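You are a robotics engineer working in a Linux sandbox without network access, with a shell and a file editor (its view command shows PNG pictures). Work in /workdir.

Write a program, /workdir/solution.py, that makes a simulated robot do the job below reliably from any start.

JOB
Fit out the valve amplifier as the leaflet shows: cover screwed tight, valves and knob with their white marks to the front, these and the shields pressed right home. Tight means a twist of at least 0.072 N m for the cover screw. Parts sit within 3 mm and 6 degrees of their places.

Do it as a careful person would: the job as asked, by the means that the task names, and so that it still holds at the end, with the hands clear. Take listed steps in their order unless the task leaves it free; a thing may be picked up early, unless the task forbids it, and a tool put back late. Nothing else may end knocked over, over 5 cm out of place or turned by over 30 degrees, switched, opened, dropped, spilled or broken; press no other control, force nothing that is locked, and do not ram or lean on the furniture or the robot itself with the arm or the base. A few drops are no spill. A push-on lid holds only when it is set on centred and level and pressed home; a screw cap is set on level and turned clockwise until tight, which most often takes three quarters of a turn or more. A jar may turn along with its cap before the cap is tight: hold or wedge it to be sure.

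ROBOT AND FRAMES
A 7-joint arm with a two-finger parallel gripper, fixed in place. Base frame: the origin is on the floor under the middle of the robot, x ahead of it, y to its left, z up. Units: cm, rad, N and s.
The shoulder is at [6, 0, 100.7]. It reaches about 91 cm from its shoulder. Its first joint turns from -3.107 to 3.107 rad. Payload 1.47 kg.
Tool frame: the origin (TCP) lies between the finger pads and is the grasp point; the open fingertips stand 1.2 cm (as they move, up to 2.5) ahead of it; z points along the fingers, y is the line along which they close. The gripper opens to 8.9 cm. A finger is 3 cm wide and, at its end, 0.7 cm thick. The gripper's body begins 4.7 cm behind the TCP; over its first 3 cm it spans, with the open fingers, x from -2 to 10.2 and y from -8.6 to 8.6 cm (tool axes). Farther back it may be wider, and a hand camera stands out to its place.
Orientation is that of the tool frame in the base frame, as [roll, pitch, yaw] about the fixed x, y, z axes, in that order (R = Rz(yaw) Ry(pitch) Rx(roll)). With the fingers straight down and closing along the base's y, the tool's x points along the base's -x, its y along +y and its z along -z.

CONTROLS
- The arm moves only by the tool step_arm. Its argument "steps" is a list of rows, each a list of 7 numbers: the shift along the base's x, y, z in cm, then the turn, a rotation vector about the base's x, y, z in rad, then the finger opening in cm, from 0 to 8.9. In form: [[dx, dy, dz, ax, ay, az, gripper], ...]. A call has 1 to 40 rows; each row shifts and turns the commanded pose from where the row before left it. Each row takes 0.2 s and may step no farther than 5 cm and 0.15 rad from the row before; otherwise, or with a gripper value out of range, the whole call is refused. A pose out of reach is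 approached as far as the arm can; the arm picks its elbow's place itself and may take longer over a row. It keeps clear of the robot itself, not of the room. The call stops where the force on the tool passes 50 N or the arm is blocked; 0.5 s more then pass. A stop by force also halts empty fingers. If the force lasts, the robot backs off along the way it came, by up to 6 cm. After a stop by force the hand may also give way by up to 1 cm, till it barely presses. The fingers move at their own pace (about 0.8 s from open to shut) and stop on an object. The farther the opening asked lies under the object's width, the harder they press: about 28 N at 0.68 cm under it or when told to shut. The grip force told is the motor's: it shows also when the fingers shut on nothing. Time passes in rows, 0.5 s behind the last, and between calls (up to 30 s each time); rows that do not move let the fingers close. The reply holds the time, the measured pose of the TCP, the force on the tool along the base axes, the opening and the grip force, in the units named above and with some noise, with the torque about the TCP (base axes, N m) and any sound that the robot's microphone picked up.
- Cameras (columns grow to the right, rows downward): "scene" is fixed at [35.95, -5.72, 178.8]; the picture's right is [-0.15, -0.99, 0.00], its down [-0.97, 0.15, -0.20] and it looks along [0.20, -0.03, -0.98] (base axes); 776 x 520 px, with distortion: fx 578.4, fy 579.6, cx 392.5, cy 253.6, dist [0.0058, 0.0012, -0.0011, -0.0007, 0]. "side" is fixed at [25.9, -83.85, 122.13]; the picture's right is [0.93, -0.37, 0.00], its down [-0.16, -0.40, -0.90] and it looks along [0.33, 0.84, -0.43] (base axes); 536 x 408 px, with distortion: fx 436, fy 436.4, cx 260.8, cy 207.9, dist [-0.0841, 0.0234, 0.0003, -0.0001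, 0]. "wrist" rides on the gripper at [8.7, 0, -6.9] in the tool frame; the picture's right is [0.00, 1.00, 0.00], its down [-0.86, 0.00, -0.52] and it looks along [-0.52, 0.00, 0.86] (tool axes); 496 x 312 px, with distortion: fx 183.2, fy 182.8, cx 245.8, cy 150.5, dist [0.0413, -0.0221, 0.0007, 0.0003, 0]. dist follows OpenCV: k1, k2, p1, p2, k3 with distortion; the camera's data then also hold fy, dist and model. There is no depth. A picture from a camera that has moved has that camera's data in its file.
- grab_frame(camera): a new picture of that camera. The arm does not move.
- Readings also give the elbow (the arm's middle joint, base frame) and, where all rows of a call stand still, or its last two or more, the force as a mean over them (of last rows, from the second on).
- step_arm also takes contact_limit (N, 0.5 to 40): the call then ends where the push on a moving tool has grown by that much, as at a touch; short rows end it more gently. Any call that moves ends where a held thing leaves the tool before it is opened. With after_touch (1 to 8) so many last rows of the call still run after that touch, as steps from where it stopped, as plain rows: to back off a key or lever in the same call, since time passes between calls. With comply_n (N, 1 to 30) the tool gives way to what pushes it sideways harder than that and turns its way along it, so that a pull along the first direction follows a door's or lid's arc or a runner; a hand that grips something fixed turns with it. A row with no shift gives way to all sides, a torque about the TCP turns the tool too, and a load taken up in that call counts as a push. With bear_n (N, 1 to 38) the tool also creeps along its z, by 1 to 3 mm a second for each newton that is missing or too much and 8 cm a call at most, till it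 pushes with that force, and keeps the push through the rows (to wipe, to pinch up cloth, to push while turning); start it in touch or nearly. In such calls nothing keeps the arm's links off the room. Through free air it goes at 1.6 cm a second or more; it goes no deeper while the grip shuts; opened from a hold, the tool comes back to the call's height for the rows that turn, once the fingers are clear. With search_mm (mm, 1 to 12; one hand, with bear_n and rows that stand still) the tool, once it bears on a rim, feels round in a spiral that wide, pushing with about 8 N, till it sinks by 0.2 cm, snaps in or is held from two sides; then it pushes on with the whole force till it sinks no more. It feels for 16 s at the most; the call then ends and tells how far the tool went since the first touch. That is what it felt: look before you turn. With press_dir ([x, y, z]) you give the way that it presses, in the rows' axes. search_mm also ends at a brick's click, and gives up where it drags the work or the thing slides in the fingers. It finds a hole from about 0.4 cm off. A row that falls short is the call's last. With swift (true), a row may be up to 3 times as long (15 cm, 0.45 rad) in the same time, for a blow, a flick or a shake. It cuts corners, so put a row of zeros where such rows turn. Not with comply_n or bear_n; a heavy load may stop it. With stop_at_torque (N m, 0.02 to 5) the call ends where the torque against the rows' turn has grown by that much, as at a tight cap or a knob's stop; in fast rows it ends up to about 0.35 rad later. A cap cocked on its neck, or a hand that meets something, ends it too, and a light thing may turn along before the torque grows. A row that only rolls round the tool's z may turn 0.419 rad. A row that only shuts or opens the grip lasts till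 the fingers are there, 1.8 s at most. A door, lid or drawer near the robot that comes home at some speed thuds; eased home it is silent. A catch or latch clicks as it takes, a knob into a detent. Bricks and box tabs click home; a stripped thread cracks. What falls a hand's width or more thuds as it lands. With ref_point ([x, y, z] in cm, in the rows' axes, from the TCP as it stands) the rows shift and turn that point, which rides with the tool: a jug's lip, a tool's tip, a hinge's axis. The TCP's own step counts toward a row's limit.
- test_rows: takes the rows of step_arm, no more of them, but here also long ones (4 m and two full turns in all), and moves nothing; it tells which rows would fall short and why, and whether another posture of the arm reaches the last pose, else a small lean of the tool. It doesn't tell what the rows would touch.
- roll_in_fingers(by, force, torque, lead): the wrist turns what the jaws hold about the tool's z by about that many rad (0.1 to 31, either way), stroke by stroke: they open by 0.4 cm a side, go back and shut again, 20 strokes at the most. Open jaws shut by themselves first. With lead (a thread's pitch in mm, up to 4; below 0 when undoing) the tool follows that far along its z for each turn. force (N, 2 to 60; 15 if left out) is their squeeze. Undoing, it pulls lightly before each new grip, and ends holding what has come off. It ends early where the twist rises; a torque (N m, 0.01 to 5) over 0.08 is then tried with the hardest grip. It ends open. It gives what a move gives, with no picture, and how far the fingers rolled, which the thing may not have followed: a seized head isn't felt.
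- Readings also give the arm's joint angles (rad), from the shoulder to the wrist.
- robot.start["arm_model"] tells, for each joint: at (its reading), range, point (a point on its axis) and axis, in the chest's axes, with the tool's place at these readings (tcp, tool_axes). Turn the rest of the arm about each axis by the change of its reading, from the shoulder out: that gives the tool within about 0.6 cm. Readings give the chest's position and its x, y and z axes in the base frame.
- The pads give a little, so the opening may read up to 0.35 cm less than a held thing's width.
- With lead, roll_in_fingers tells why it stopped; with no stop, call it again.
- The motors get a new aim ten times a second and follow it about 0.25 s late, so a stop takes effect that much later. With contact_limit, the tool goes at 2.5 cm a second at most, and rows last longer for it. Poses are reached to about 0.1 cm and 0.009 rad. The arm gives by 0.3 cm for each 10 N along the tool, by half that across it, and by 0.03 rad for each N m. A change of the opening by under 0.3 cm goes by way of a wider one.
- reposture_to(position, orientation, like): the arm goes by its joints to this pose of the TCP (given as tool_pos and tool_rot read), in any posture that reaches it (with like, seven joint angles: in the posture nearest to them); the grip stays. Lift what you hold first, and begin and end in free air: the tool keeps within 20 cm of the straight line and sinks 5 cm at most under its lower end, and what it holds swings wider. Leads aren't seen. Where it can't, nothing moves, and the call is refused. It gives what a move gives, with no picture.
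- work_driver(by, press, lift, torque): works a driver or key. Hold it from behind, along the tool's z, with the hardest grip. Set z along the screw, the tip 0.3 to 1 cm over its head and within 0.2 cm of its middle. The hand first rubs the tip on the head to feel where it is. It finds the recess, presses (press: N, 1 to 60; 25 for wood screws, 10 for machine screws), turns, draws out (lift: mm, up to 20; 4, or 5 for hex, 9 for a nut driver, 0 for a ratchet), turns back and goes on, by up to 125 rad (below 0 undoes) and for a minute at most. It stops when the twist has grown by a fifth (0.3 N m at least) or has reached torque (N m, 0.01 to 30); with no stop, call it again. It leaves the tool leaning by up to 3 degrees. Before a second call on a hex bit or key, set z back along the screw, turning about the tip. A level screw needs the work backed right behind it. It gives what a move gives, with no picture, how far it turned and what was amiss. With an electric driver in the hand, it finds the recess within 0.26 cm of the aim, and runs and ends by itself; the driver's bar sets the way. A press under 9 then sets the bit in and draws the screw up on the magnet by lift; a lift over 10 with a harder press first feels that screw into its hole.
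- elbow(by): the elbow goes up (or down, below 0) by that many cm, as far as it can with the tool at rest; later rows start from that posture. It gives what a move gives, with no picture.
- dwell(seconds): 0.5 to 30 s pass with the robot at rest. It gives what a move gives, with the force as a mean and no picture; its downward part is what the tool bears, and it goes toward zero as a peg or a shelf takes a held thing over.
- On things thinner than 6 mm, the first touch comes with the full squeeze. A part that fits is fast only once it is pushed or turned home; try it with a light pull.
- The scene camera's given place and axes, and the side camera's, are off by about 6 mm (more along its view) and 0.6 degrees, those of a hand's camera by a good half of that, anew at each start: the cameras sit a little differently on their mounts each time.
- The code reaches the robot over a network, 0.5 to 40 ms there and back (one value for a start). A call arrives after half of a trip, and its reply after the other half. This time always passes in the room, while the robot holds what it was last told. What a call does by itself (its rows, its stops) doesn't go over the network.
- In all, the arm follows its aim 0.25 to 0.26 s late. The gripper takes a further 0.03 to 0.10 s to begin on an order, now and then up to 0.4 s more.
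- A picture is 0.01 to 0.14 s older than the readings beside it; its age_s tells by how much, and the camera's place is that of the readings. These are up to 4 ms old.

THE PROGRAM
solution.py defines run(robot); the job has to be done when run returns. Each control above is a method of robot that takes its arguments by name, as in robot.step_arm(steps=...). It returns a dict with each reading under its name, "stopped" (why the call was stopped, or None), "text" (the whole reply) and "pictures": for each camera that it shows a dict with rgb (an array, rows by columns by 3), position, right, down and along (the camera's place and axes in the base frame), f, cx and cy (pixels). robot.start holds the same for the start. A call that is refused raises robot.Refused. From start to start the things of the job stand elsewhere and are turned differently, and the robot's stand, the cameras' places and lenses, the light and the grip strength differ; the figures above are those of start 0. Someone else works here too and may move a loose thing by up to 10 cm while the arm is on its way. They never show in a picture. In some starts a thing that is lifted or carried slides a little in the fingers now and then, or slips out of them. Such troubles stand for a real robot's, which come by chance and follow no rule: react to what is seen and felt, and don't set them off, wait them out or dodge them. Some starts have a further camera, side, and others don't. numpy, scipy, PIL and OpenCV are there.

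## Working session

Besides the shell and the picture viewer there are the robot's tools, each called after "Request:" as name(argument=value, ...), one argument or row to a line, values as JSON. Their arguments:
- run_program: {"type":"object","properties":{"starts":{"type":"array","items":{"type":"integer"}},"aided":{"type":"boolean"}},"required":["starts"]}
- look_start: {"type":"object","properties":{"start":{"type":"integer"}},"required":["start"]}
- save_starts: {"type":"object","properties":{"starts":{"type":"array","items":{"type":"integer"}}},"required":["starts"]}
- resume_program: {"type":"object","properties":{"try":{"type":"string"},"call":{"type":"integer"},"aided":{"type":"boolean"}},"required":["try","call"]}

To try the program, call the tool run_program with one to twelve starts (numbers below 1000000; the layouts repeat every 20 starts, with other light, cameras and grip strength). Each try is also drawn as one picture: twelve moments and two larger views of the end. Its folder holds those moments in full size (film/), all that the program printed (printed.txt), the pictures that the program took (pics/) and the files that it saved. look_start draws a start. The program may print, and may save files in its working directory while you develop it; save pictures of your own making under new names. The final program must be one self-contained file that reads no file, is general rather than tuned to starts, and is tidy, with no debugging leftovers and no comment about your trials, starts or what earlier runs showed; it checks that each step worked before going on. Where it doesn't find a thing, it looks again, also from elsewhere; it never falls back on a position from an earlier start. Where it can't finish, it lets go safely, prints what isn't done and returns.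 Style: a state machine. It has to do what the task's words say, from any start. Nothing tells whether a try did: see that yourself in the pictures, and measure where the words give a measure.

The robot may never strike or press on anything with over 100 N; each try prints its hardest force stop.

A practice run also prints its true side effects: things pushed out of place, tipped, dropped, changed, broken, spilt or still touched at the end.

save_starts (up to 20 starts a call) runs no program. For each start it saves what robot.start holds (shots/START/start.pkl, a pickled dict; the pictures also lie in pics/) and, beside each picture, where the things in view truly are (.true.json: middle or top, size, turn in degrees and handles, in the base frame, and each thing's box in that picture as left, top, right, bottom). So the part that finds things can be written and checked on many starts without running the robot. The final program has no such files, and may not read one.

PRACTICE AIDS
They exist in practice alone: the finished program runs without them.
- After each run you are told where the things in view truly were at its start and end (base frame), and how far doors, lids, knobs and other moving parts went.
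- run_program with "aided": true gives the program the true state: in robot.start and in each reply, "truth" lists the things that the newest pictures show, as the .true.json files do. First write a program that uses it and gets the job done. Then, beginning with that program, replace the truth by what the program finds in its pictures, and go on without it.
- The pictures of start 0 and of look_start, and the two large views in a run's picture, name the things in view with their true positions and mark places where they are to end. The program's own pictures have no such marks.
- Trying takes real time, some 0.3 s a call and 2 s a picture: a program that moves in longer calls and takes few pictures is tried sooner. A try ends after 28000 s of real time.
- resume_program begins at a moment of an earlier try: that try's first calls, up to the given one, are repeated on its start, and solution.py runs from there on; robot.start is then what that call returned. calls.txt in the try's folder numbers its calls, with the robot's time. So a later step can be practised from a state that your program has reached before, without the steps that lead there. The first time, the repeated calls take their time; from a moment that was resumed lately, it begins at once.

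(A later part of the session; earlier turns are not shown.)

Request:
run_program(
  starts=[140,141,142,143,144,145,146,147,148,149,150,151],
  aided=true,
)

```text
start 140: the program ran to its end; ended at 756 s after 481 calls; force stops 0; side effects: none; picture: runs/039_start140/film.png
truly, at the start (base frame, cm): amplifier chassis middle [53.8, -8.0, 78.5], turned -90.0 degrees; transformer cover middle [52.6, -36.4, 75.6], turned -88.0 degrees; cover screw middle [62.6, -36.9, 75.6], turned 164.0 degrees; cover screw middle [61.6, -40.3, 75.6], turned 164.0 degrees; volume knob middle [52.9, -27.6, 73.9], turned -50.0 degrees; rectifier valve middle [65.8, 16.9, 79.5], turned -141.0 degrees; driver valve middle [53.3, 23.3, 78.6], turned 159.0 degrees; driver valve middle [57.8, 16.3, 78.6], turned -126.0 degrees; power valve middle [61.3, 23.8, 80.4], turned 144.0 degrees; power valve middle [69.3, 24.3, 80.4], turned -161.0 degrees; valve shield middle [44.2, -31.2, 77.1], turned 180.0 degrees; valve shield middle [45.7, -41.5, 77.1], turned 179.0 degrees; woofer screw middle [52.3, 33.1, 75.6], turned 180.0 degrees; electric cross screwdriver middle [62.7, 38.5, 88.9], turned -90.0 degrees; valve rack middle [61.5, 20.2, 74.3], turned -86.0 degrees; cross screwdriver middle [45.0, 36.0, 74.5], turned -90.0 degrees
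truly, at the end (base frame, cm): amplifier chassis middle [53.8, -8.0, 78.5], turned -90.0 degrees; transformer cover middle [60.4, -7.9, 81.4], turned -91.0 degrees; cover screw middle [60.4, -4.1, 83.4], turned 118.0 degrees; cover screw middle [60.4, -11.9, 83.4], turned 116.0 degrees; volume knob middle [47.2, -8.0, 79.9], turned -90.0 degrees; rectifier valve middle [53.6, -8.0, 82.9], turned 180.0 degrees; driver valve middle [47.7, -14.8, 81.9], turned -180.0 degrees; driver valve middle [47.7, -1.2, 81.9], turned 180.0 degrees; power valve middle [53.4, -19.8, 83.7], turned 180.0 degrees; power valve middle [53.3, 3.8, 83.8], turned 180.0 degrees; valve shield middle [47.8, -14.8, 82.9], turned -155.0 degrees; valve shield middle [47.8, -1.2, 82.9], turned -132.0 degrees; cross screwdriver middle [45.0, 36.0, 74.5], turned -90.0 degrees; woofer screw middle [52.3, 33.1, 75.6], turned 180.0 degrees; woofer screw middle [52.3, 36.7, 75.6], turned 180.0 degrees; electric cross screwdriver middle [62.7, 38.5, 88.9], turned -90.0 degrees
truly, parts that move: way bar (green end pushed in: it drives in; red: o slides from -5 (shut) to 5 (open) mm: 5 at the start, 5 to 5 on the way, 5 at the end; electric cross screwdriver shaft turns from 0 (shut) to 360 (open) degrees: -0 at the start, -4481.3 to -0 on the way, -0 at the end
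grasp: the knob is not in the fingers
The amplifier is fitted out.

start 141: the program ran to its end; ended at 121 s after 52 calls; force stops 0; side effects: none; picture: runs/039_start141/film.png
truly, at the start (base frame, cm): amplifier chassis middle [43.8, 2.0, 78.5], turned -90.0 degrees; transformer cover middle [45.4, -25.3, 75.6], turned -81.0 degrees; cover screw middle [55.7, -26.3, 75.6], turned -175.0 degrees; cover screw middle [56.1, -29.9, 75.6], turned -175.0 degrees; volume knob middle [55.1, -17.1, 73.9], turned -27.0 degrees; rectifier valve middle [50.3, 23.2, 79.5], turned -147.0 degrees; driver valve middle [38.5, 30.7, 78.6], turned 153.0 degrees; driver valve middle [42.3, 23.4, 78.6], turned -132.0 degrees; power valve middle [46.5, 30.5, 80.4], turned 138.0 degrees; power valve middle [54.5, 30.2, 80.4], turned -167.0 degrees; valve shield middle [35.5, -17.4, 77.1], turned 31.0 degrees; valve shield middle [37.1, -24.8, 77.1], turned 152.0 degrees; electric cross screwdriver middle [52.7, 48.5, 88.9], turned -90.0 degrees; way bar (green end pushed in: it drives in; red: o middle [52.2, 48.5, 83.8], slid to 0.5 (shut -0.5, open 0.5); woofer screw middle [42.3, 43.1, 75.6], turned 180.0 degrees; woofer screw middle [42.3, 46.7, 75.6], turned -180.0 degrees
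truly, at the end (base frame, cm): amplifier chassis middle [43.8, 2.0, 78.5], turned -90.0 degrees; transformer cover middle [45.4, -25.3, 75.6], turned -81.0 degrees; cover screw middle [55.7, -26.3, 75.6], turned -175.0 degrees; cover screw middle [56.1, -29.9, 75.6], turned -175.0 degrees; volume knob middle [55.1, -17.1, 73.9], turned -27.0 degrees; rectifier valve middle [50.3, 23.2, 79.5], turned -147.0 degrees; driver valve middle [38.5, 30.7, 78.6], turned 153.0 degrees; driver valve middle [42.3, 23.4, 78.6], turned -132.0 degrees; power valve middle [46.5, 30.5, 80.4], turned 138.0 degrees; power valve middle [54.5, 30.2, 80.4], turned -167.0 degrees; valve shield middle [35.5, -17.4, 77.1], turned 31.0 degrees; valve shield middle [37.1, -24.8, 77.1], turned 152.0 degrees; valve rack middle [46.4, 26.9, 74.3], turned -92.0 degrees; woofer screw middle [42.3, 43.1, 75.6], turned 180.0 degrees; cross screwdriver middle [35.0, 46.0, 74.5], turned -90.0 degrees; electric cross screwdriver middle [52.7, 48.5, 88.9], turned -90.0 degrees
truly, parts that move: way bar (green end pushed in: it drives in; red: o slides from -5 (shut) to 5 (open) mm: 5 at the start, 5 to 5 on the way, 5 at the end
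calibrate: there is no clear way
calibrate: there is no clear way
survey: the chassis is not in sight
calibrate: there is no clear way
calibrate: there is no clear way
Not done: fit the cover, fit the right screw, fit the left screw, tighten the right screw, tighten the left screw, put b

start 142: the program ran to its end; ended at 725 s after 467 calls; force stops 0; side effects: none; picture: runs/039_start142/film.png
truly, at the start (base frame, cm): amplifier chassis middle [63.8, 7.0, 78.5], turned -90.0 degrees; transformer cover middle [65.7, -20.1, 75.6], turned -88.0 degrees; cover screw middle [74.9, -19.0, 75.6], turned -180.0 degrees; cover screw middle [74.9, -22.6, 75.6], turned -180.0 degrees; volume knob middle [82.0, -7.8, 73.9], turned -10.0 degrees; rectifier valve middle [67.1, 27.9, 79.5], turned -137.0 degrees; driver valve middle [54.2, 33.4, 78.6], turned 163.0 degrees; driver valve middle [59.1, 26.9, 78.6], turned -122.0 degrees; power valve middle [62.1, 34.5, 80.4], turned 148.0 degrees; power valve middle [70.0, 35.6, 80.4], turned -157.0 degrees; valve shield middle [56.0, -14.8, 77.1], turned 48.0 degrees; valve shield middle [54.3, -25.4, 77.1], turned -154.0 degrees
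truly, at the end (base frame, cm): amplifier chassis middle [63.8, 7.0, 78.5], turned -90.0 degrees; transformer cover middle [70.4, 6.9, 81.4], turned 90.0 degrees; cover screw middle [70.4, 10.9, 83.4], turned 172.0 degrees; cover screw middle [70.4, 3.1, 83.4], turned 156.0 degrees; volume knob middle [57.2, 7.0, 79.9], turned -91.0 degrees; rectifier valve middle [63.6, 7.0, 82.8], turned 180.0 degrees; driver valve middle [57.8, 0.2, 81.8], turned 180.0 degrees; driver valve middle [57.8, 13.8, 81.9], turned 180.0 degrees; power valve middle [63.4, -4.8, 83.8], turned 180.0 degrees; power valve middle [63.4, 18.7, 83.8], turned 180.0 degrees; valve shield middle [57.8, 13.8, 82.9], turned 83.0 degrees; valve shield middle [57.8, 0.2, 82.9], turned -124.0 degrees
truly, parts that move: way bar (green end pushed in: it drives in; red: o slides from -5 (shut) to 5 (open) mm: 5 at the start, 5 to 5 on the way, 5 at the end; electric cross screwdriver shaft turns from 0 (shut) to 360 (open) degrees: -0 at the start, -4550.7 to -0 on the way, -0 at the end
The amplifier is fitted out.

start 143: the program ran to its end; ended at 673 s after 439 calls; force stops 0; side effects: none; picture: runs/039_start143/film.png
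truly, at the start (base frame, cm): amplifier chassis middle [53.8, -3.0, 78.5], turned -90.0 degrees; transformer cover middle [53.9, -26.8, 75.6], turned -83.0 degrees; cover screw middle [62.2, -30.3, 75.6], turned -143.0 degrees; cover screw middle [64.4, -33.2, 75.6], turned -143.0 degrees; volume knob middle [65.4, -23.4, 73.9], turned -55.0 degrees; rectifier valve middle [69.3, 20.9, 79.5], turned -128.0 degrees; driver valve middle [55.7, 24.4, 78.6], turned 172.0 degrees; driver valve middle [61.6, 18.6, 78.6], turned -113.0 degrees; power valve middle [63.4, 26.7, 80.4], turned 157.0 degrees; power valve middle [71.0, 29.0, 80.4], turned -148.0 degrees; valve shield middle [43.3, -25.2, 77.1], turned -178.0 degrees; valve shield middle [47.5, -37.1, 77.1], turned -165.0 degrees; cross screwdriver middle [45.0, 41.0, 74.5], turned -90.0 degrees; electric cross screwdriver middle [62.7, 43.5, 88.9], turned -90.0 degrees; woofer screw middle [52.3, 38.1, 75.6], turned 180.0 degrees; woofer screw middle [52.3, 41.7, 75.6], turned 180.0 degrees
truly, at the end (base frame, cm): amplifier chassis middle [53.8, -3.0, 78.5], turned -90.0 degrees; transformer cover middle [60.5, -3.0, 81.4], turned -90.0 degrees; cover screw middle [60.4, 0.9, 83.4], turned -175.0 degrees; cover screw middle [60.4, -6.9, 83.4], turned -143.0 degrees; volume knob middle [47.2, -3.0, 79.9], turned -92.0 degrees; rectifier valve middle [53.6, -3.0, 82.9], turned 180.0 degrees; driver valve middle [47.8, 3.8, 81.9], turned 180.0 degrees; driver valve middle [47.8, -9.8, 81.9], turned 180.0 degrees; power valve middle [53.4, -14.8, 83.7], turned 180.0 degrees; power valve middle [53.4, 8.8, 83.8], turned 180.0 degrees; valve shield middle [47.8, 3.8, 82.9], turned -148.0 degrees; valve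 shield middle [47.8, -9.8, 82.9], turned -140.0 degrees; cross screwdriver middle [45.0, 41.0, 74.5], turned -90.0 degrees; woofer screw middle [52.3, 38.1, 75.6], turned 180.0 degrees; woofer screw middle [52.3, 41.7, 75.6], turned 180.0 degrees; electric cross screwdriver middle [62.7, 43.5, 88.9], turned -90.0 degrees
truly, parts that move: way bar (green end pushed in: it drives in; red: o slides from -5 (shut) to 5 (open) mm: 5 at the start, 5 to 5 on the way, 5 at the end; electric cross screwdriver shaft turns from 0 (shut) to 360 (open) degrees: -0 at the start, -4503.3 to -0 on the way, -0 at the end
The amplifier is fitted out.

start 144: the program ran to its end; ended at 213 s after 150 calls; force stops 0; side effects: none; picture: runs/039_start144/film.png
truly, at the start (base frame, cm): amplifier chassis middle [58.8, -8.0, 78.5], turned -90.0 degrees; transformer cover middle [59.8, -32.1, 75.6], turned -100.0 degrees; cover screw middle [70.8, -42.2, 75.6], turned -171.0 degrees; volume knob middle [69.3, -26.8, 73.9], turned -95.0 degrees; rectifier valve middle [63.7, 14.4, 79.5], turned -145.0 degrees; driver valve middle [51.6, 21.5, 78.6], turned 155.0 degrees; driver valve middle [55.7, 14.4, 78.6], turned -130.0 degrees; power valve middle [59.6, 21.6, 80.4], turned 140.0 degrees; power valve middle [67.6, 21.7, 80.4], turned -165.0 degrees; valve shield middle [52.0, -30.1, 77.1], turned -5.0 degrees; valve shield middle [50.8, -42.1, 77.1], turned 171.0 degrees; valve rack middle [59.6, 18.0, 74.3], turned -90.0 degrees; woofer screw middle [57.3, 33.1, 75.6], turned 180.0 degrees; electric cross screwdriver middle [67.7, 38.5, 88.9], turned -90.0 degrees; cross screwdriver middle [50.0, 36.0, 74.5], turned -90.0 degrees; way bar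 (green end pushed in: it drives in; red: o middle [67.2, 38.5, 83.8], slid to 0.5 (shut -0.5, open 0.5)
truly, at the end (base frame, cm): amplifier chassis middle [58.8, -8.0, 78.5], turned -90.0 degrees; transformer cover middle [65.4, -8.1, 81.4], turned -90.0 degrees; volume knob middle [69.3, -26.8, 73.9], turned -95.0 degrees; rectifier valve middle [63.7, 14.4, 79.5], turned -145.0 degrees; driver valve middle [51.6, 21.5, 78.6], turned 155.0 degrees; driver valve middle [55.7, 14.4, 78.6], turned -130.0 degrees; power valve middle [59.6, 21.6, 80.4], turned 140.0 degrees; power valve middle [67.6, 21.7, 80.4], turned -165.0 degrees; valve shield middle [52.0, -30.1, 77.1], turned -5.0 degrees; valve shield middle [50.8, -42.1, 77.1], turned 171.0 degrees; foil bag middle [-1.4, -48.9, 75.3], turned -153.0 degrees
truly, parts that move: way bar (green end pushed in: it drives in; red: o slides from -5 (shut) to 5 (open) mm: 5 at the start, 5 to 5 on the way, 5 at the end; electric cross screwdriver shaft turns from 0 (shut) to 360 (open) degrees: -0 at the start, -0 to -0 on the way, -0 at the end
put_back: the block is not in sight
put_back: the block is not in sight
put_back: the block is not in sight
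put_back: the block is not in sight
put_back: the block is not in sight
Not done: fit the left screw, tighten the right screw, tighten the left screw, put back the screwdriver, fit the knob, f

start 145: the program ran to its end; ended at 715 s after 460 calls; force stops 0; side effects: none; picture: runs/039_start145/film.png
truly, at the start (base frame, cm): amplifier chassis middle [53.8, -3.0, 78.5], turned -90.0 degrees; transformer cover middle [53.1, -28.0, 75.6], turned -96.0 degrees; cover screw middle [64.7, -29.8, 75.6], turned 171.0 degrees; cover screw middle [64.1, -33.4, 75.6], turned 171.0 degrees; volume knob middle [73.3, -17.8, 73.9], turned 21.0 degrees; rectifier valve middle [63.1, 19.9, 79.5], turned -144.0 degrees; driver valve middle [51.0, 26.8, 78.6], turned 156.0 degrees; driver valve middle [55.1, 19.7, 78.6], turned -129.0 degrees; power valve middle [59.0, 27.0, 80.4], turned 141.0 degrees; power valve middle [67.0, 27.1, 80.4], turned -164.0 degrees; valve shield middle [44.0, -24.0, 77.1], turned 176.0 degrees; valve shield middle [45.4, -31.5, 77.1], turned -159.0 degrees; cross screwdriver middle [67.4, 4.8, 74.5], turned -90.0 degrees; valve rack middle [59.0, 23.4, 74.3], turned -89.0 degrees
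truly, at the end (base frame, cm): amplifier chassis middle [53.8, -3.0, 78.5], turned -90.0 degrees; transformer cover middle [60.4, -3.0, 81.4], turned -90.0 degrees; cover screw middle [60.4, -6.9, 83.4], turned 101.0 degrees; cover screw middle [60.4, 0.9, 83.4], turned 125.0 degrees; volume knob middle [47.2, -3.0, 79.9], turned -90.0 degrees; rectifier valve middle [53.6, -3.0, 82.8], turned 180.0 degrees; driver valve middle [47.7, -9.8, 81.9], turned 180.0 degrees; driver valve middle [47.8, 3.8, 81.9], turned 180.0 degrees; power valve middle [53.4, -14.8, 83.8], turned 180.0 degrees; power valve middle [53.5, 8.7, 83.7], turned 180.0 degrees; valve shield middle [47.8, 3.8, 82.9], turned -154.0 degrees; valve shield middle [47.8, -9.8, 82.9], turned -134.0 degrees; cross screwdriver middle [67.4, 4.8, 74.5], turned -90.0 degrees
truly, parts that move: way bar (green end pushed in: it drives in; red: o slides from -5 (shut) to 5 (open) mm: 5 at the start, 5 to 5 on the way, 5 at the end; electric cross screwdriver shaft turns from 0 (shut) to 360 (open) degrees: -0 at the start, -4474.6 to -0 on the way, -0 at the end
The amplifier is fitted out.

start 146: the program ran to its end; ended at 736 s after 484 calls; force stops 0; side effects: none; picture: runs/039_start146/film.png
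truly, at the start (base frame, cm): amplifier chassis middle [43.8, -13.0, 78.5], turned -90.0 degrees; transformer cover middle [45.8, -41.2, 75.6], turned -89.0 degrees; volume knob middle [48.2, -31.8, 73.9], turned -14.0 degrees; rectifier valve middle [55.8, 9.2, 79.5], turned -146.0 degrees; driver valve middle [43.9, 16.7, 78.6], turned 154.0 degrees; driver valve middle [47.8, 9.4, 78.6], turned -131.0 degrees; power valve middle [51.9, 16.5, 80.4], turned 139.0 degrees; power valve middle [59.9, 16.3, 80.4], turned -166.0 degrees; valve shield middle [37.6, -32.8, 77.1], turned -167.0 degrees; valve shield middle [35.2, -44.7, 77.1], turned 155.0 degrees; electric cross screwdriver middle [62.0, -31.6, 88.9], turned -77.0 degrees; way bar (green end pushed in: it drives in; red: o middle [61.5, -31.7, 83.8], slid to 0.5 (shut -0.5, open 0.5); electric cross screwdriver shaft middle [62.0, -31.6, 78.5], turned to -0.0 degrees (shut 0.0, open 360.0); blue screwdriver block middle [62.1, -31.6, 76.5], turned -77.0 degrees; cover screw block middle [58.7, -43.7, 74.2], turned -73.0 degrees; cross screwdriver middle [63.4, -6.2, 74.5], turned -113.0 degrees
truly, at the end (base frame, cm): amplifier chassis middle [43.8, -13.0, 78.5], turned -90.0 degrees; transformer cover middle [50.3, -13.0, 81.4], turned -90.0 degrees; cover screw middle [50.4, -16.9, 83.4], turned 155.0 degrees; volume knob middle [37.2, -13.0, 79.9], turned -91.0 degrees; rectifier valve middle [43.6, -13.0, 82.9], turned 180.0 degrees; driver valve middle [37.7, -19.8, 81.9], turned -180.0 degrees; driver valve middle [37.8, -6.2, 81.8], turned 180.0 degrees; power valve middle [43.4, -24.8, 83.7], turned 180.0 degrees; power valve middle [43.3, -1.2, 83.7], turned -180.0 degrees; valve shield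 middle [37.8, -6.2, 82.9], turned -131.0 degrees; valve shield middle [37.8, -19.8, 82.9], turned -160.0 degrees
truly, parts that move: way bar (green end pushed in: it drives in; red: o slides from -5 (shut) to 5 (open) mm: 5 at the start, 5 to 5 on the way, 5 at the end; electric cross screwdriver shaft turns from 0 (shut) to 360 (open) degrees: -0 at the start, -4889.6 to -0 on the way, -0 at the end
The amplifier is fitted out.

start 147: the program ran to its end; ended at 757 s after 489 calls; force stops 0; side effects: none; picture: runs/039_start147/film.png
truly, at the start (base frame, cm): amplifier chassis middle [65.7, -2.4, 78.5], turned -80.0 degrees; transformer cover middle [65.5, -32.1, 75.6], turned -107.0 degrees; cover screw middle [73.7, -29.8, 75.6], turned -176.0 degrees; cover screw middle [73.9, -33.4, 75.6], turned -176.0 degrees; volume knob middle [66.2, -22.7, 73.9], turned -55.0 degrees; rectifier valve middle [69.4, 18.7, 79.5], turned -147.0 degrees; driver valve middle [57.6, 26.2, 78.6], turned 153.0 degrees; driver valve middle [61.4, 18.9, 78.6], turned -132.0 degrees; power valve middle [65.6, 26.0, 80.4], turned 138.0 degrees; power valve middle [73.6, 25.7, 80.4], turned -167.0 degrees; valve shield middle [56.5, -26.0, 77.1], turned 180.0 degrees; valve shield middle [55.9, -33.5, 77.1], turned 152.0 degrees; foil bag middle [3.6, -43.9, 75.3], turned -153.0 degrees
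truly, at the end (base frame, cm): amplifier chassis middle [65.7, -2.4, 78.5], turned -80.0 degrees; transformer cover middle [72.1, -1.3, 81.4], turned -80.0 degrees; cover screw middle [72.9, -5.1, 83.4], turned -169.0 degrees; cover screw middle [71.5, 2.6, 83.4], turned 130.0 degrees; volume knob middle [59.2, -3.6, 79.9], turned -81.0 degrees; rectifier valve middle [65.5, -2.5, 82.8], turned -170.0 degrees; driver valve middle [61.0, -10.2, 81.8], turned -170.0 degrees; driver valve middle [58.5, 3.2, 81.8], turned -170.0 degrees; power valve middle [67.3, -14.1, 83.8], turned -170.0 degrees; power valve middle [63.1, 9.1, 83.7], turned -170.0 degrees; valve shield middle [58.6, 3.2, 82.9], turned -150.0 degrees; valve shield middle [61.0, -10.2, 82.9], turned -168.0 degrees
truly, parts that move: way bar (green end pushed in: it drives in; red: o slides from -5 (shut) to 5 (open) mm: 5 at the start, 5 to 5 on the way, 5 at the end; electric cross screwdriver shaft turns from 0 (shut) to 360 (open) degrees: -0 at the start, -7522.1 to -0 on the way, -0 at the end
The amplifier is fitted out.

start 148: the program ran to its end; ended at 706 s after 463 calls; force stops 0; side effects: none; picture: runs/039_start148/film.png
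truly, at the start (base frame, cm): amplifier chassis middle [63.8, -3.0, 78.5], turned -90.0 degrees; transformer cover middle [64.4, -29.2, 75.6], turned -95.0 degrees; volume knob middle [73.9, -22.5, 73.9], turned -22.0 degrees; rectifier valve middle [68.1, 18.7, 79.5], turned -147.0 degrees; driver valve middle [56.3, 26.2, 78.6], turned 153.0 degrees; driver valve middle [60.1, 18.9, 78.6], turned -132.0 degrees; power valve middle [64.3, 26.0, 80.4], turned 138.0 degrees; power valve middle [72.3, 25.7, 80.4], turned -167.0 degrees; valve shield middle [56.3, -23.1, 77.1], turned 174.0 degrees; valve shield middle [55.5, -33.8, 77.1], turned 164.0 degrees
truly, at the end (base frame, cm): amplifier chassis middle [63.8, -3.0, 78.5], turned -90.0 degrees; transformer cover middle [70.4, -3.0, 81.4], turned -90.0 degrees; cover screw middle [70.4, -6.9, 83.4], turned 145.0 degrees; cover screw middle [70.4, 0.9, 83.4], turned 140.0 degrees; volume knob middle [57.2, -3.0, 79.9], turned -88.0 degrees; rectifier valve middle [63.6, -3.0, 82.9], turned 180.0 degrees; driver valve middle [57.8, -9.8, 81.9], turned 180.0 degrees; driver valve middle [57.8, 3.8, 81.9], turned 180.0 degrees; power valve middle [63.4, -14.7, 83.8], turned 180.0 degrees; power valve middle [63.3, 8.8, 83.7], turned 180.0 degrees; valve shield middle [57.8, 3.8, 82.9], turned -146.0 degrees; valve shield middle [57.8, -9.8, 82.9], turned 180.0 degrees
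truly, parts that move: way bar (green end pushed in: it drives in; red: o slides from -5 (shut) to 5 (open) mm: 5 at the start, 5 to 5 on the way, 5 at the end; electric cross screwdriver shaft turns from 0 (shut) to 360 (open) degrees: -0 at the start, -4488.3 to -0 on the way, -0 at the end
The amplifier is fitted out.

start 149: the program ran to its end; ended at 710 s after 477 calls; force stops 0; side effects: none; picture: runs/039_start149/film.png
truly, at the start (base frame, cm): amplifier chassis middle [60.1, -6.9, 78.5], turned -87.0 degrees; transformer cover middle [59.4, -35.6, 75.6], turned -85.0 degrees; cover screw middle [68.7, -36.5, 75.6], turned -158.0 degrees; cover screw middle [70.0, -39.8, 75.6], turned -158.0 degrees; volume knob middle [69.4, -29.6, 73.9], turned -43.0 degrees; rectifier valve middle [69.8, 13.4, 79.5], turned -142.0 degrees; driver valve middle [57.4, 19.9, 78.6], turned 158.0 degrees; driver valve middle [61.8, 12.9, 78.6], turned -127.0 degrees; power valve middle [65.3, 20.3, 80.4], turned 143.0 degrees; power valve middle [73.3, 20.8, 80.4], turned -162.0 degrees; valve shield middle [50.9, -28.0, 77.1], turned 163.0 degrees; valve shield middle [51.2, -39.1, 77.1], turned 122.0 degrees; woofer screw middle [57.3, 33.1, 75.6], turned 180.0 degrees; cross screwdriver middle [50.0, 36.0, 74.5], turned -90.0 degrees; electric cross screwdriver middle [67.7, 38.5, 88.9], turned -90.0 degrees; woofer screw middle [57.3, 36.7, 75.6], turned 180.0 degrees
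truly, at the end (base frame, cm): amplifier chassis middle [60.1, -6.9, 78.5], turned -87.0 degrees; transformer cover middle [66.6, -6.6, 81.4], turned -87.0 degrees; cover screw middle [66.9, -10.5, 83.4], turned -162.0 degrees; cover screw middle [66.5, -2.7, 83.4], turned 180.0 degrees; volume knob middle [53.5, -7.3, 79.9], turned -87.0 degrees; rectifier valve middle [59.9, -6.9, 82.8], turned -177.0 degrees; driver valve middle [54.4, -14.0, 81.9], turned -177.0 degrees; driver valve middle [53.7, -0.4, 81.8], turned -177.0 degrees; power valve middle [60.2, -18.7, 83.8], turned -177.0 degrees; power valve middle [59.1, 4.9, 83.8], turned -177.0 degrees; valve shield middle [53.8, -0.4, 82.9], turned -166.0 degrees; valve shield middle [54.5, -14.0, 82.9], turned 147.0 degrees; cross screwdriver middle [50.0, 36.0, 74.5], turned -90.0 degrees; woofer screw middle [57.3, 33.1, 75.6], turned 180.0 degrees; woofer screw middle [57.3, 36.7, 75.6], turned 180.0 degrees
truly, parts that move: way bar (green end pushed in: it drives in; red: o slides from -5 (shut) to 5 (open) mm: 5 at the start, 5 to 5 on the way, 5 at the end; electric cross screwdriver shaft turns from 0 (shut) to 360 (open) degrees: -0 at the start, -4641.1 to -0 on the way, -0 at the end
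The amplifier is fitted out.

start 150: the program ran to its end; ended at 735 s after 475 calls; force stops 0; side effects: none; picture: runs/039_start150/film.png
truly, at the start (base frame, cm): amplifier chassis middle [63.8, -8.0, 78.5], turned -90.0 degrees; transformer cover middle [64.4, -31.6, 75.6], turned 88.0 degrees; volume knob middle [71.4, -32.1, 73.9], turned -8.0 degrees; rectifier valve middle [73.9, 13.9, 79.5], turned -166.0 degrees; driver valve middle [65.3, 25.0, 78.6], turned 134.0 degrees; driver valve middle [66.4, 16.8, 78.6], turned -151.0 degrees; power valve middle [72.7, 22.1, 80.4], turned 119.0 degrees; power valve middle [80.2, 19.2, 80.4], turned 174.0 degrees; valve shield middle [54.9, -30.7, 77.1], turned 170.0 degrees; valve shield middle [55.6, -38.3, 77.1], turned -141.0 degrees; valve rack middle [71.4, 18.7, 74.3], turned -111.0 degrees; woofer screw middle [62.3, 33.1, 75.6], turned 180.0 degrees; cross screwdriver middle [55.0, 36.0, 74.5], turned -90.0 degrees; electric cross screwdriver middle [72.7, 38.5, 88.9], turned -90.0 degrees
truly, at the end (base frame, cm): amplifier chassis middle [63.8, -8.0, 78.5], turned -90.0 degrees; transformer cover middle [70.3, -8.1, 81.4], turned 90.0 degrees; volume knob middle [57.2, -8.0, 79.9], turned -87.0 degrees; rectifier valve middle [63.6, -8.0, 82.9], turned 180.0 degrees; driver valve middle [57.7, -14.8, 81.9], turned 180.0 degrees; driver valve middle [57.8, -1.2, 81.9], turned 180.0 degrees; power valve middle [63.3, -19.8, 83.8], turned 180.0 degrees; power valve middle [63.4, 3.8, 83.7], turned 180.0 degrees; valve shield middle [57.8, -14.8, 82.9], turned -175.0 degrees; valve shield middle [57.8, -1.2, 82.9], turned -109.0 degrees; cross screwdriver middle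 [55.0, 36.0, 74.5], turned -90.0 degrees
truly, parts that move: way bar (green end pushed in: it drives in; red: o slides from -5 (shut) to 5 (open) mm: 5 at the start, 5 to 5 on the way, 5 at the end; electric cross screwdriver shaft turns from 0 (shut) to 360 (open) degrees: -0 at the start, -5055.7 to -0 on the way, -0 at the end
put_back: the stand is not in sight
put_back: the stand is not in sight
carry: the arm was stopped on its way: stopped in row 11: the held thing left the tool; the commanded pose is now the me
recover: the shield is not in the fingers
The amplifier is fitted out.

start 151: the program ran to its end; ended at 780 s after 564 calls; force stops 0; side effects: none; picture: runs/039_start151/film.png
truly, at the start (base frame, cm): amplifier chassis middle [60.4, 1.2, 78.5], turned 90.0 degrees; transformer cover middle [58.5, -21.6, 75.6], turned -95.0 degrees; cover screw middle [68.2, -26.0, 75.6], turned 172.0 degrees; cover screw middle [67.8, -29.6, 75.6], turned 172.0 degrees; volume knob middle [67.0, -18.3, 73.9], turned 5.0 degrees; rectifier valve middle [75.2, 22.9, 79.5], turned -137.0 degrees; driver valve middle [62.3, 28.3, 78.6], turned 163.0 degrees; driver valve middle [67.3, 21.7, 78.6], turned -122.0 degrees; power valve middle [70.2, 29.5, 80.4], turned 148.0 degrees; power valve middle [78.1, 30.6, 80.4], turned -157.0 degrees; valve shield middle [49.0, -19.3, 77.1], turned 163.0 degrees; valve shield middle [48.8, -28.3, 77.1], turned 168.0 degrees; electric cross screwdriver middle [67.7, 48.5, 88.9], turned -90.0 degrees; woofer screw middle [57.3, 43.1, 75.6], turned 180.0 degrees; way bar (green end pushed in: it drives in; red: o middle [67.2, 48.5, 83.8], slid to 0.5 (shut -0.5, open 0.5); cross screwdriver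 middle [50.0, 46.0, 74.5], turned -90.0 degrees
truly, at the end (base frame, cm): amplifier chassis middle [60.4, 1.2, 78.5], turned 90.0 degrees; transformer cover middle [53.7, 1.2, 81.4], turned 90.0 degrees; cover screw middle [53.8, -2.7, 83.4], turned 165.0 degrees; cover screw middle [53.8, 5.1, 83.4], turned 178.0 degrees; volume knob middle [67.0, 1.2, 79.9], turned 90.0 degrees; rectifier valve middle [60.6, 1.2, 82.8], turned 0.0 degrees; driver valve middle [66.4, 8.0, 81.9], turned 0.0 degrees; driver valve middle [66.3, -5.7, 81.8], turned 0.0 degrees; power valve middle [60.8, 13.0, 83.7], turned 0.0 degrees; power valve middle [60.6, -10.6, 83.8], turned 0.0 degrees; valve shield middle [66.4, -5.6, 82.9], turned -136.0 degrees; valve shield middle [66.4, 8.0, 82.9], turned -163.0 degrees; foil bag middle [-1.4, -38.9, 75.3], turned -153.0 degrees
truly, parts that move: way bar (green end pushed in: it drives in; red: o slides from -5 (shut) to 5 (open) mm: 5 at the start, 5 to 5 on the way, 5 at the end; electric cross screwdriver shaft turns from 0 (shut) to 360 (open) degrees: -0 at the start, -4468.1 to -0 on the way, -4468.1 at the end
press_in: the left power valve does not go in
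The amplifier is fitted out.
```

```bash
cd /workdir && grep -v "^      #.* foot" runs/039_start141/trace.txt | cut -c1-250 | head -50; echo; grep -v "^      #.* foot" runs/039_start144/trace.txt | cut -c1-250 | head -90
```

```text
#0 t=0.0 survey cover
    [('stand', [63.9, -27.2], 0.6), ('rack', [46.1, 27.0], np.float64(0.7)), ('cover', [45.0, -25.5], 0.83), ('shield', [35.1, -17.6], 0.85), ('shield', [36.7, -25.0], 0.81), ('block', [55.6, -28.3], 0.77), ('knob', [54.8, -17.3], 0.83)]
#2 t=2.1 calibrate cover
calibrate: there is no clear way
#4 t=13.4 recover cover
#6 t=14.9 survey cover
    [('stand', [63.9, -27.2], 0.6), ('rack', [46.1, 27.0], np.float64(0.72)), ('cover', [45.0, -25.5], 0.83), ('shield', [35.1, -17.6], 0.87), ('shield', [36.8, -25.0], 0.8), ('block', [55.6, -28.3], 0.76), ('knob', [54.7, -17.3], 0.83)]
#9 t=19.4 calibrate cover
calibrate: there is no clear way
#11 t=31.9 recover cover
#13 t=33.4 survey cover
survey: the chassis is not in sight
#16 t=36.0 recover cover
#18 t=39.7 survey cover
    [('stand', [63.8, -27.2], 0.6), ('rack', [46.1, 27.0], np.float64(0.7)), ('cover', [45.0, -25.5], 0.83), ('shield', [35.1, -17.6], 0.84), ('shield', [36.7, -25.0], 0.8), ('block', [55.6, -28.3], 0.77), ('knob', [54.8, -17.4], 0.83)]
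#21 t=43.4 calibrate cover
calibrate: there is no clear way
#23 t=55.7 recover cover
#25 t=57.2 survey cover
    [('stand', [63.9, -27.2], 0.6), ('rack', [46.1, 27.0], np.float64(0.73)), ('cover', [45.0, -25.5], 0.83), ('shield', [35.1, -17.6], 0.87), ('shield', [36.8, -25.0], 0.79), ('block', [55.6, -28.3], 0.76), ('knob', [54.8, -17.3], 0.83)]
#28 t=61.9 calibrate cover
calibrate: there is no clear way
#30 t=73.8 recover cover
#32 t=75.3 survey cover
survey: the chassis is not in sight
#35 t=77.9 recover cover
#37 t=81.9 survey cover
    [('stand', [63.8, -27.2], 0.6), ('rack', [46.1, 27.0], np.float64(0.7)), ('cover', [45.0, -25.5], 0.83), ('shield', [35.1, -17.6], 0.84), ('shield', [36.7, -25.0], 0.8), ('block', [55.6, -28.3], 0.77), ('knob', [54.7, -17.2], 0.83)]
#40 t=85.6 calibrate cover
calibrate: there is no clear way
#42 t=97.6 recover cover
#44 t=99.1 survey cover
    [('stand', [63.9, -27.2], 0.6), ('rack', [46.1, 27.0], np.float64(0.72)), ('cover', [45.0, -25.5], 0.83), ('shield', [35.1, -17.6], 0.87), ('shield', [36.8, -25.1], 0.78), ('block', [55.6, -28.3], 0.76), ('knob', [54.8, -17.3], 0.83)]
#47 t=103.8 calibrate cover
calibrate: there is no clear way
#49 t=115.7 give_up cover
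#49 t=115.7 finish cover
Not done: fit the cover, fit the right screw, fit the left screw, tighten the right screw, tighten the left screw, put back the screwdriver, fit the knob, fit the rectifier, fit the right driver valve, fit the left driver valve, fit the right shield,

#0 t=0.0 survey cover
    [('stand', [78.4, -32.2], 0.63), ('rack', [58.4, 18.5], np.float64(0.7)), ('cover', [58.8, -31.5], 0.81), ('shield', [51.2, -29.4], 0.82), ('shield', [50.0, -41.4], 0.78), ('block', [69.4, -39.7], 0.77), ('knob', [68.1, -26.1], 0.82)]
#3 t=4.1 calibrate cover
   mount [-0.231, 0.165, -0.033, -0.001, 0.001, 0.0]
    chassis [58.79 -8.02 72.98] s=1.00 err [-0.01 -0.02 -0.02] yaw -0.4 tilt 0
    [('stand', [79.3, -33.0], 0.63), ('rack', [59.7, 17.9], np.float64(0.7)), ('cover', [59.6, -32.1], 0.81), ('shield', [52.0, -30.0], 0.82), ('shield', [50.7, -42.0], 0.79), ('block', [70.2, -40.4], 0.76), ('knob', [69.0, -26.9], 0.82)]
#9 t=24.6 sweep cover
    [('stand', [79.3, -33.0], 0.63), ('rack', [59.7, 17.9], np.float64(0.7)), ('cover', [59.6, -32.1], 0.81), ('shield', [52.0, -30.0], 0.82), ('shield', [50.7, -42.0], 0.79), ('block', [70.2, -40.4], 0.76), ('knob', [69.0, -26.9], 0.82)]
#9 t=24.6 locate cover
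    cover [ 59.75 -32.12  72.98] s=0.83 err [-0.05 -0.02 -0.02] yaw -0.8 tilt 0
   hold [-2.47  0.    4.53] lean -7.0 spin -180.0
#11 t=39.1 approach cover
    cover [ 59.76 -32.07  72.98] s=0.86 err [-0.04  0.03 -0.02] yaw -0.8 tilt 0
#13 t=42.9 grasp cover
   hold [-2.45  0.    4.52] lean -7.0 spin -180.0
#20 t=52.0 carry cover
   hold [-2.45  0.    4.49] lean -7.1 spin -180.0
   in hand cover [65.39 -8.11 85.87] s=0.00 err [-0.01  0.09  0.07] yaw -0.4 tilt 0
   fit chassis [58.74 -7.95 72.98] s=0.81 err [-0.06  0.05 -0.02] yaw -0.5 tilt 0
#22 t=57.3 set_down cover
#32 t=71.8 release cover
#34 t=74.2 check cover
   RESULT cover [65.39 -8.07 78.78] s=0.00 err [-0.01  0.03 -0.02] yaw -0.4 tilt 0
#35 t=74.2 locate right screw
    screw [ 70.22 -38.61  74.58] s=0.78 err [ 0.02 -0.01 -0.02] yaw 0.0 tilt 0
   hold [-1.04  0.    3.96] lean 13.0 spin -70.0
#37 t=76.8 approach right screw
    screw [ 70.11 -38.69  74.58] s=0.71 err [-0.09 -0.09 -0.02] yaw 0.0 tilt 0
#39 t=79.9 grasp right screw
   hold [-0.98 -0.    3.89] lean 13.0 spin -70.0
#45 t=86.7 carry right screw
   hold [-0.98 -0.    3.89] lean 13.0 spin -70.0
   in hand screw [ 65.42 -11.9   85.8 ] s=0.00 err [-0.08  0.   -0.  ] yaw 0.0 tilt 4
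   fit chassis [58.82 -7.93 72.98] s=0.83 err [ 0.02  0.07 -0.02] yaw -0.4 tilt 0
#47 t=94.1 feel_in right screw
#55 t=103.7 release right screw
#57 t=105.6 check right screw
   RESULT screw [ 65.36 -11.97  82.88] s=0.00 err [-0.04 -0.07 -0.02] yaw 0.0 tilt 0
   RESULT cover [65.39 -8.07 78.78] s=0.00 err [-0.01  0.03 -0.02] yaw -0.4 tilt 0
#58 t=105.6 locate left screw
    screw [ 70.9  -42.19  74.58] s=0.76 err [ 0.1   0.01 -0.02] yaw 0.0 tilt 0
   hold [-1.19  0.    3.92] lean 19.0 spin -50.0
#60 t=108.5 approach left screw
    screw [ 70.82 -42.27  74.58] s=0.72 err [ 0.02 -0.07 -0.02] yaw 0.0 tilt 0
#62 t=110.7 grasp left screw
   hold [-1.1   0.    3.87] lean 19.0 spin -50.0
#69 t=118.2 carry left screw
   hold [-1.1   0.    3.87] lean 19.0 spin -50.0
   in hand screw [65.44 -4.03 85.92] s=0.00 err [ 0.04  0.07 -0.08] yaw 0.0 tilt 1
   fit chassis [58.79 -8.02 72.98] s=0.00 err [-0.01 -0.02 -0.02] yaw -0.4 tilt 0
#71 t=126.2 feel_in left screw
feel_in: the cover does not show
#71 t=126.2 recover left screw
#74 t=128.3 carry left screw
   hold [-1.1   0.    3.87] lean 19.0 spin -50.0
   in hand screw [65.49 -4.19 86.03] s=0.00 err [-0.01  0.01 -0.07] yaw 0.0 tilt 1
   fit chassis [58.79 -8.02 72.98] s=0.00 err [-0.01 -0.02 -0.02] yaw -0.4 tilt 0
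#76 t=130.1 feel_in left screw
feel_in: the cover does not show
#76 t=130.1 recover left screw
#79 t=132.1 carry left screw
   hold [-1.1   0.    3.87] lean 19.0 spin -50.0
   in hand screw [65.39 -4.32 86.08] s=0.00 err [ 0.09  0.08 -0.02] yaw 0.0 tilt 1
   fit chassis [58.79 -8.02 72.98] s=0.00 err [-0.01 -0.02 -0.02] yaw -0.4 tilt 0
#81 t=133.9 feel_in left screw
feel_in: the cover does not show
#81 t=133.9 recover left screw
#84 t=135.9 carry left screw
   hold [-1.1   0.    3.87] lean 19.0 spin -50.0
   in hand screw [65.37 -4.09 85.9 ] s=0.00 err [ 0.07  0.01 -0.  ] yaw 0.0 tilt 1
   fit chassis [58.79 -8.02 72.98] s=0.00 err [-0.01 -0.02 -0.02] yaw -0.4 tilt 0
#86 t=137.7 feel_in left screw
feel_in: the cover does not show
#86 t=137.7 recover left screw
#89 t=139.7 carry left screw
   hold [-1.1   0.    3.87] lean 19.0 spin -50.0
   in hand screw [65.35 -4.24 86.02] s=0.00 err [ 0.05  0.06 -0.08] yaw 0.0 tilt 1
   fit chassis [58.79 -8.02 72.98] s=0.00 err [-0.01 -0.02 -0.02] yaw -0.4 tilt 0
#91 t=141.4 feel_in left screw
feel_in: the cover does not show
#91 t=141.4 recover left screw
#94 t=143.5 carry left screw
   hold [-1.1   0.    3.87] lean 19.0 spin -50.0
   in hand screw [65.41 -4.09 85.99] s=0.00 err [ 0.01  0.01 -0.01] yaw 0.0 tilt 1
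   fit chassis [58.79 -8.02 72.98] s=0.00 err [-0.01 -0.02 -0.02] yaw -0.4 tilt 0
#96 t=145.3 feel_in left screw
feel_in: the cover does not show
#96 t=145.3 recover left screw
#99 t=147.3 carry left screw
   hold [-1.1   0.    3.87] lean 19.0 spin -50.0
```

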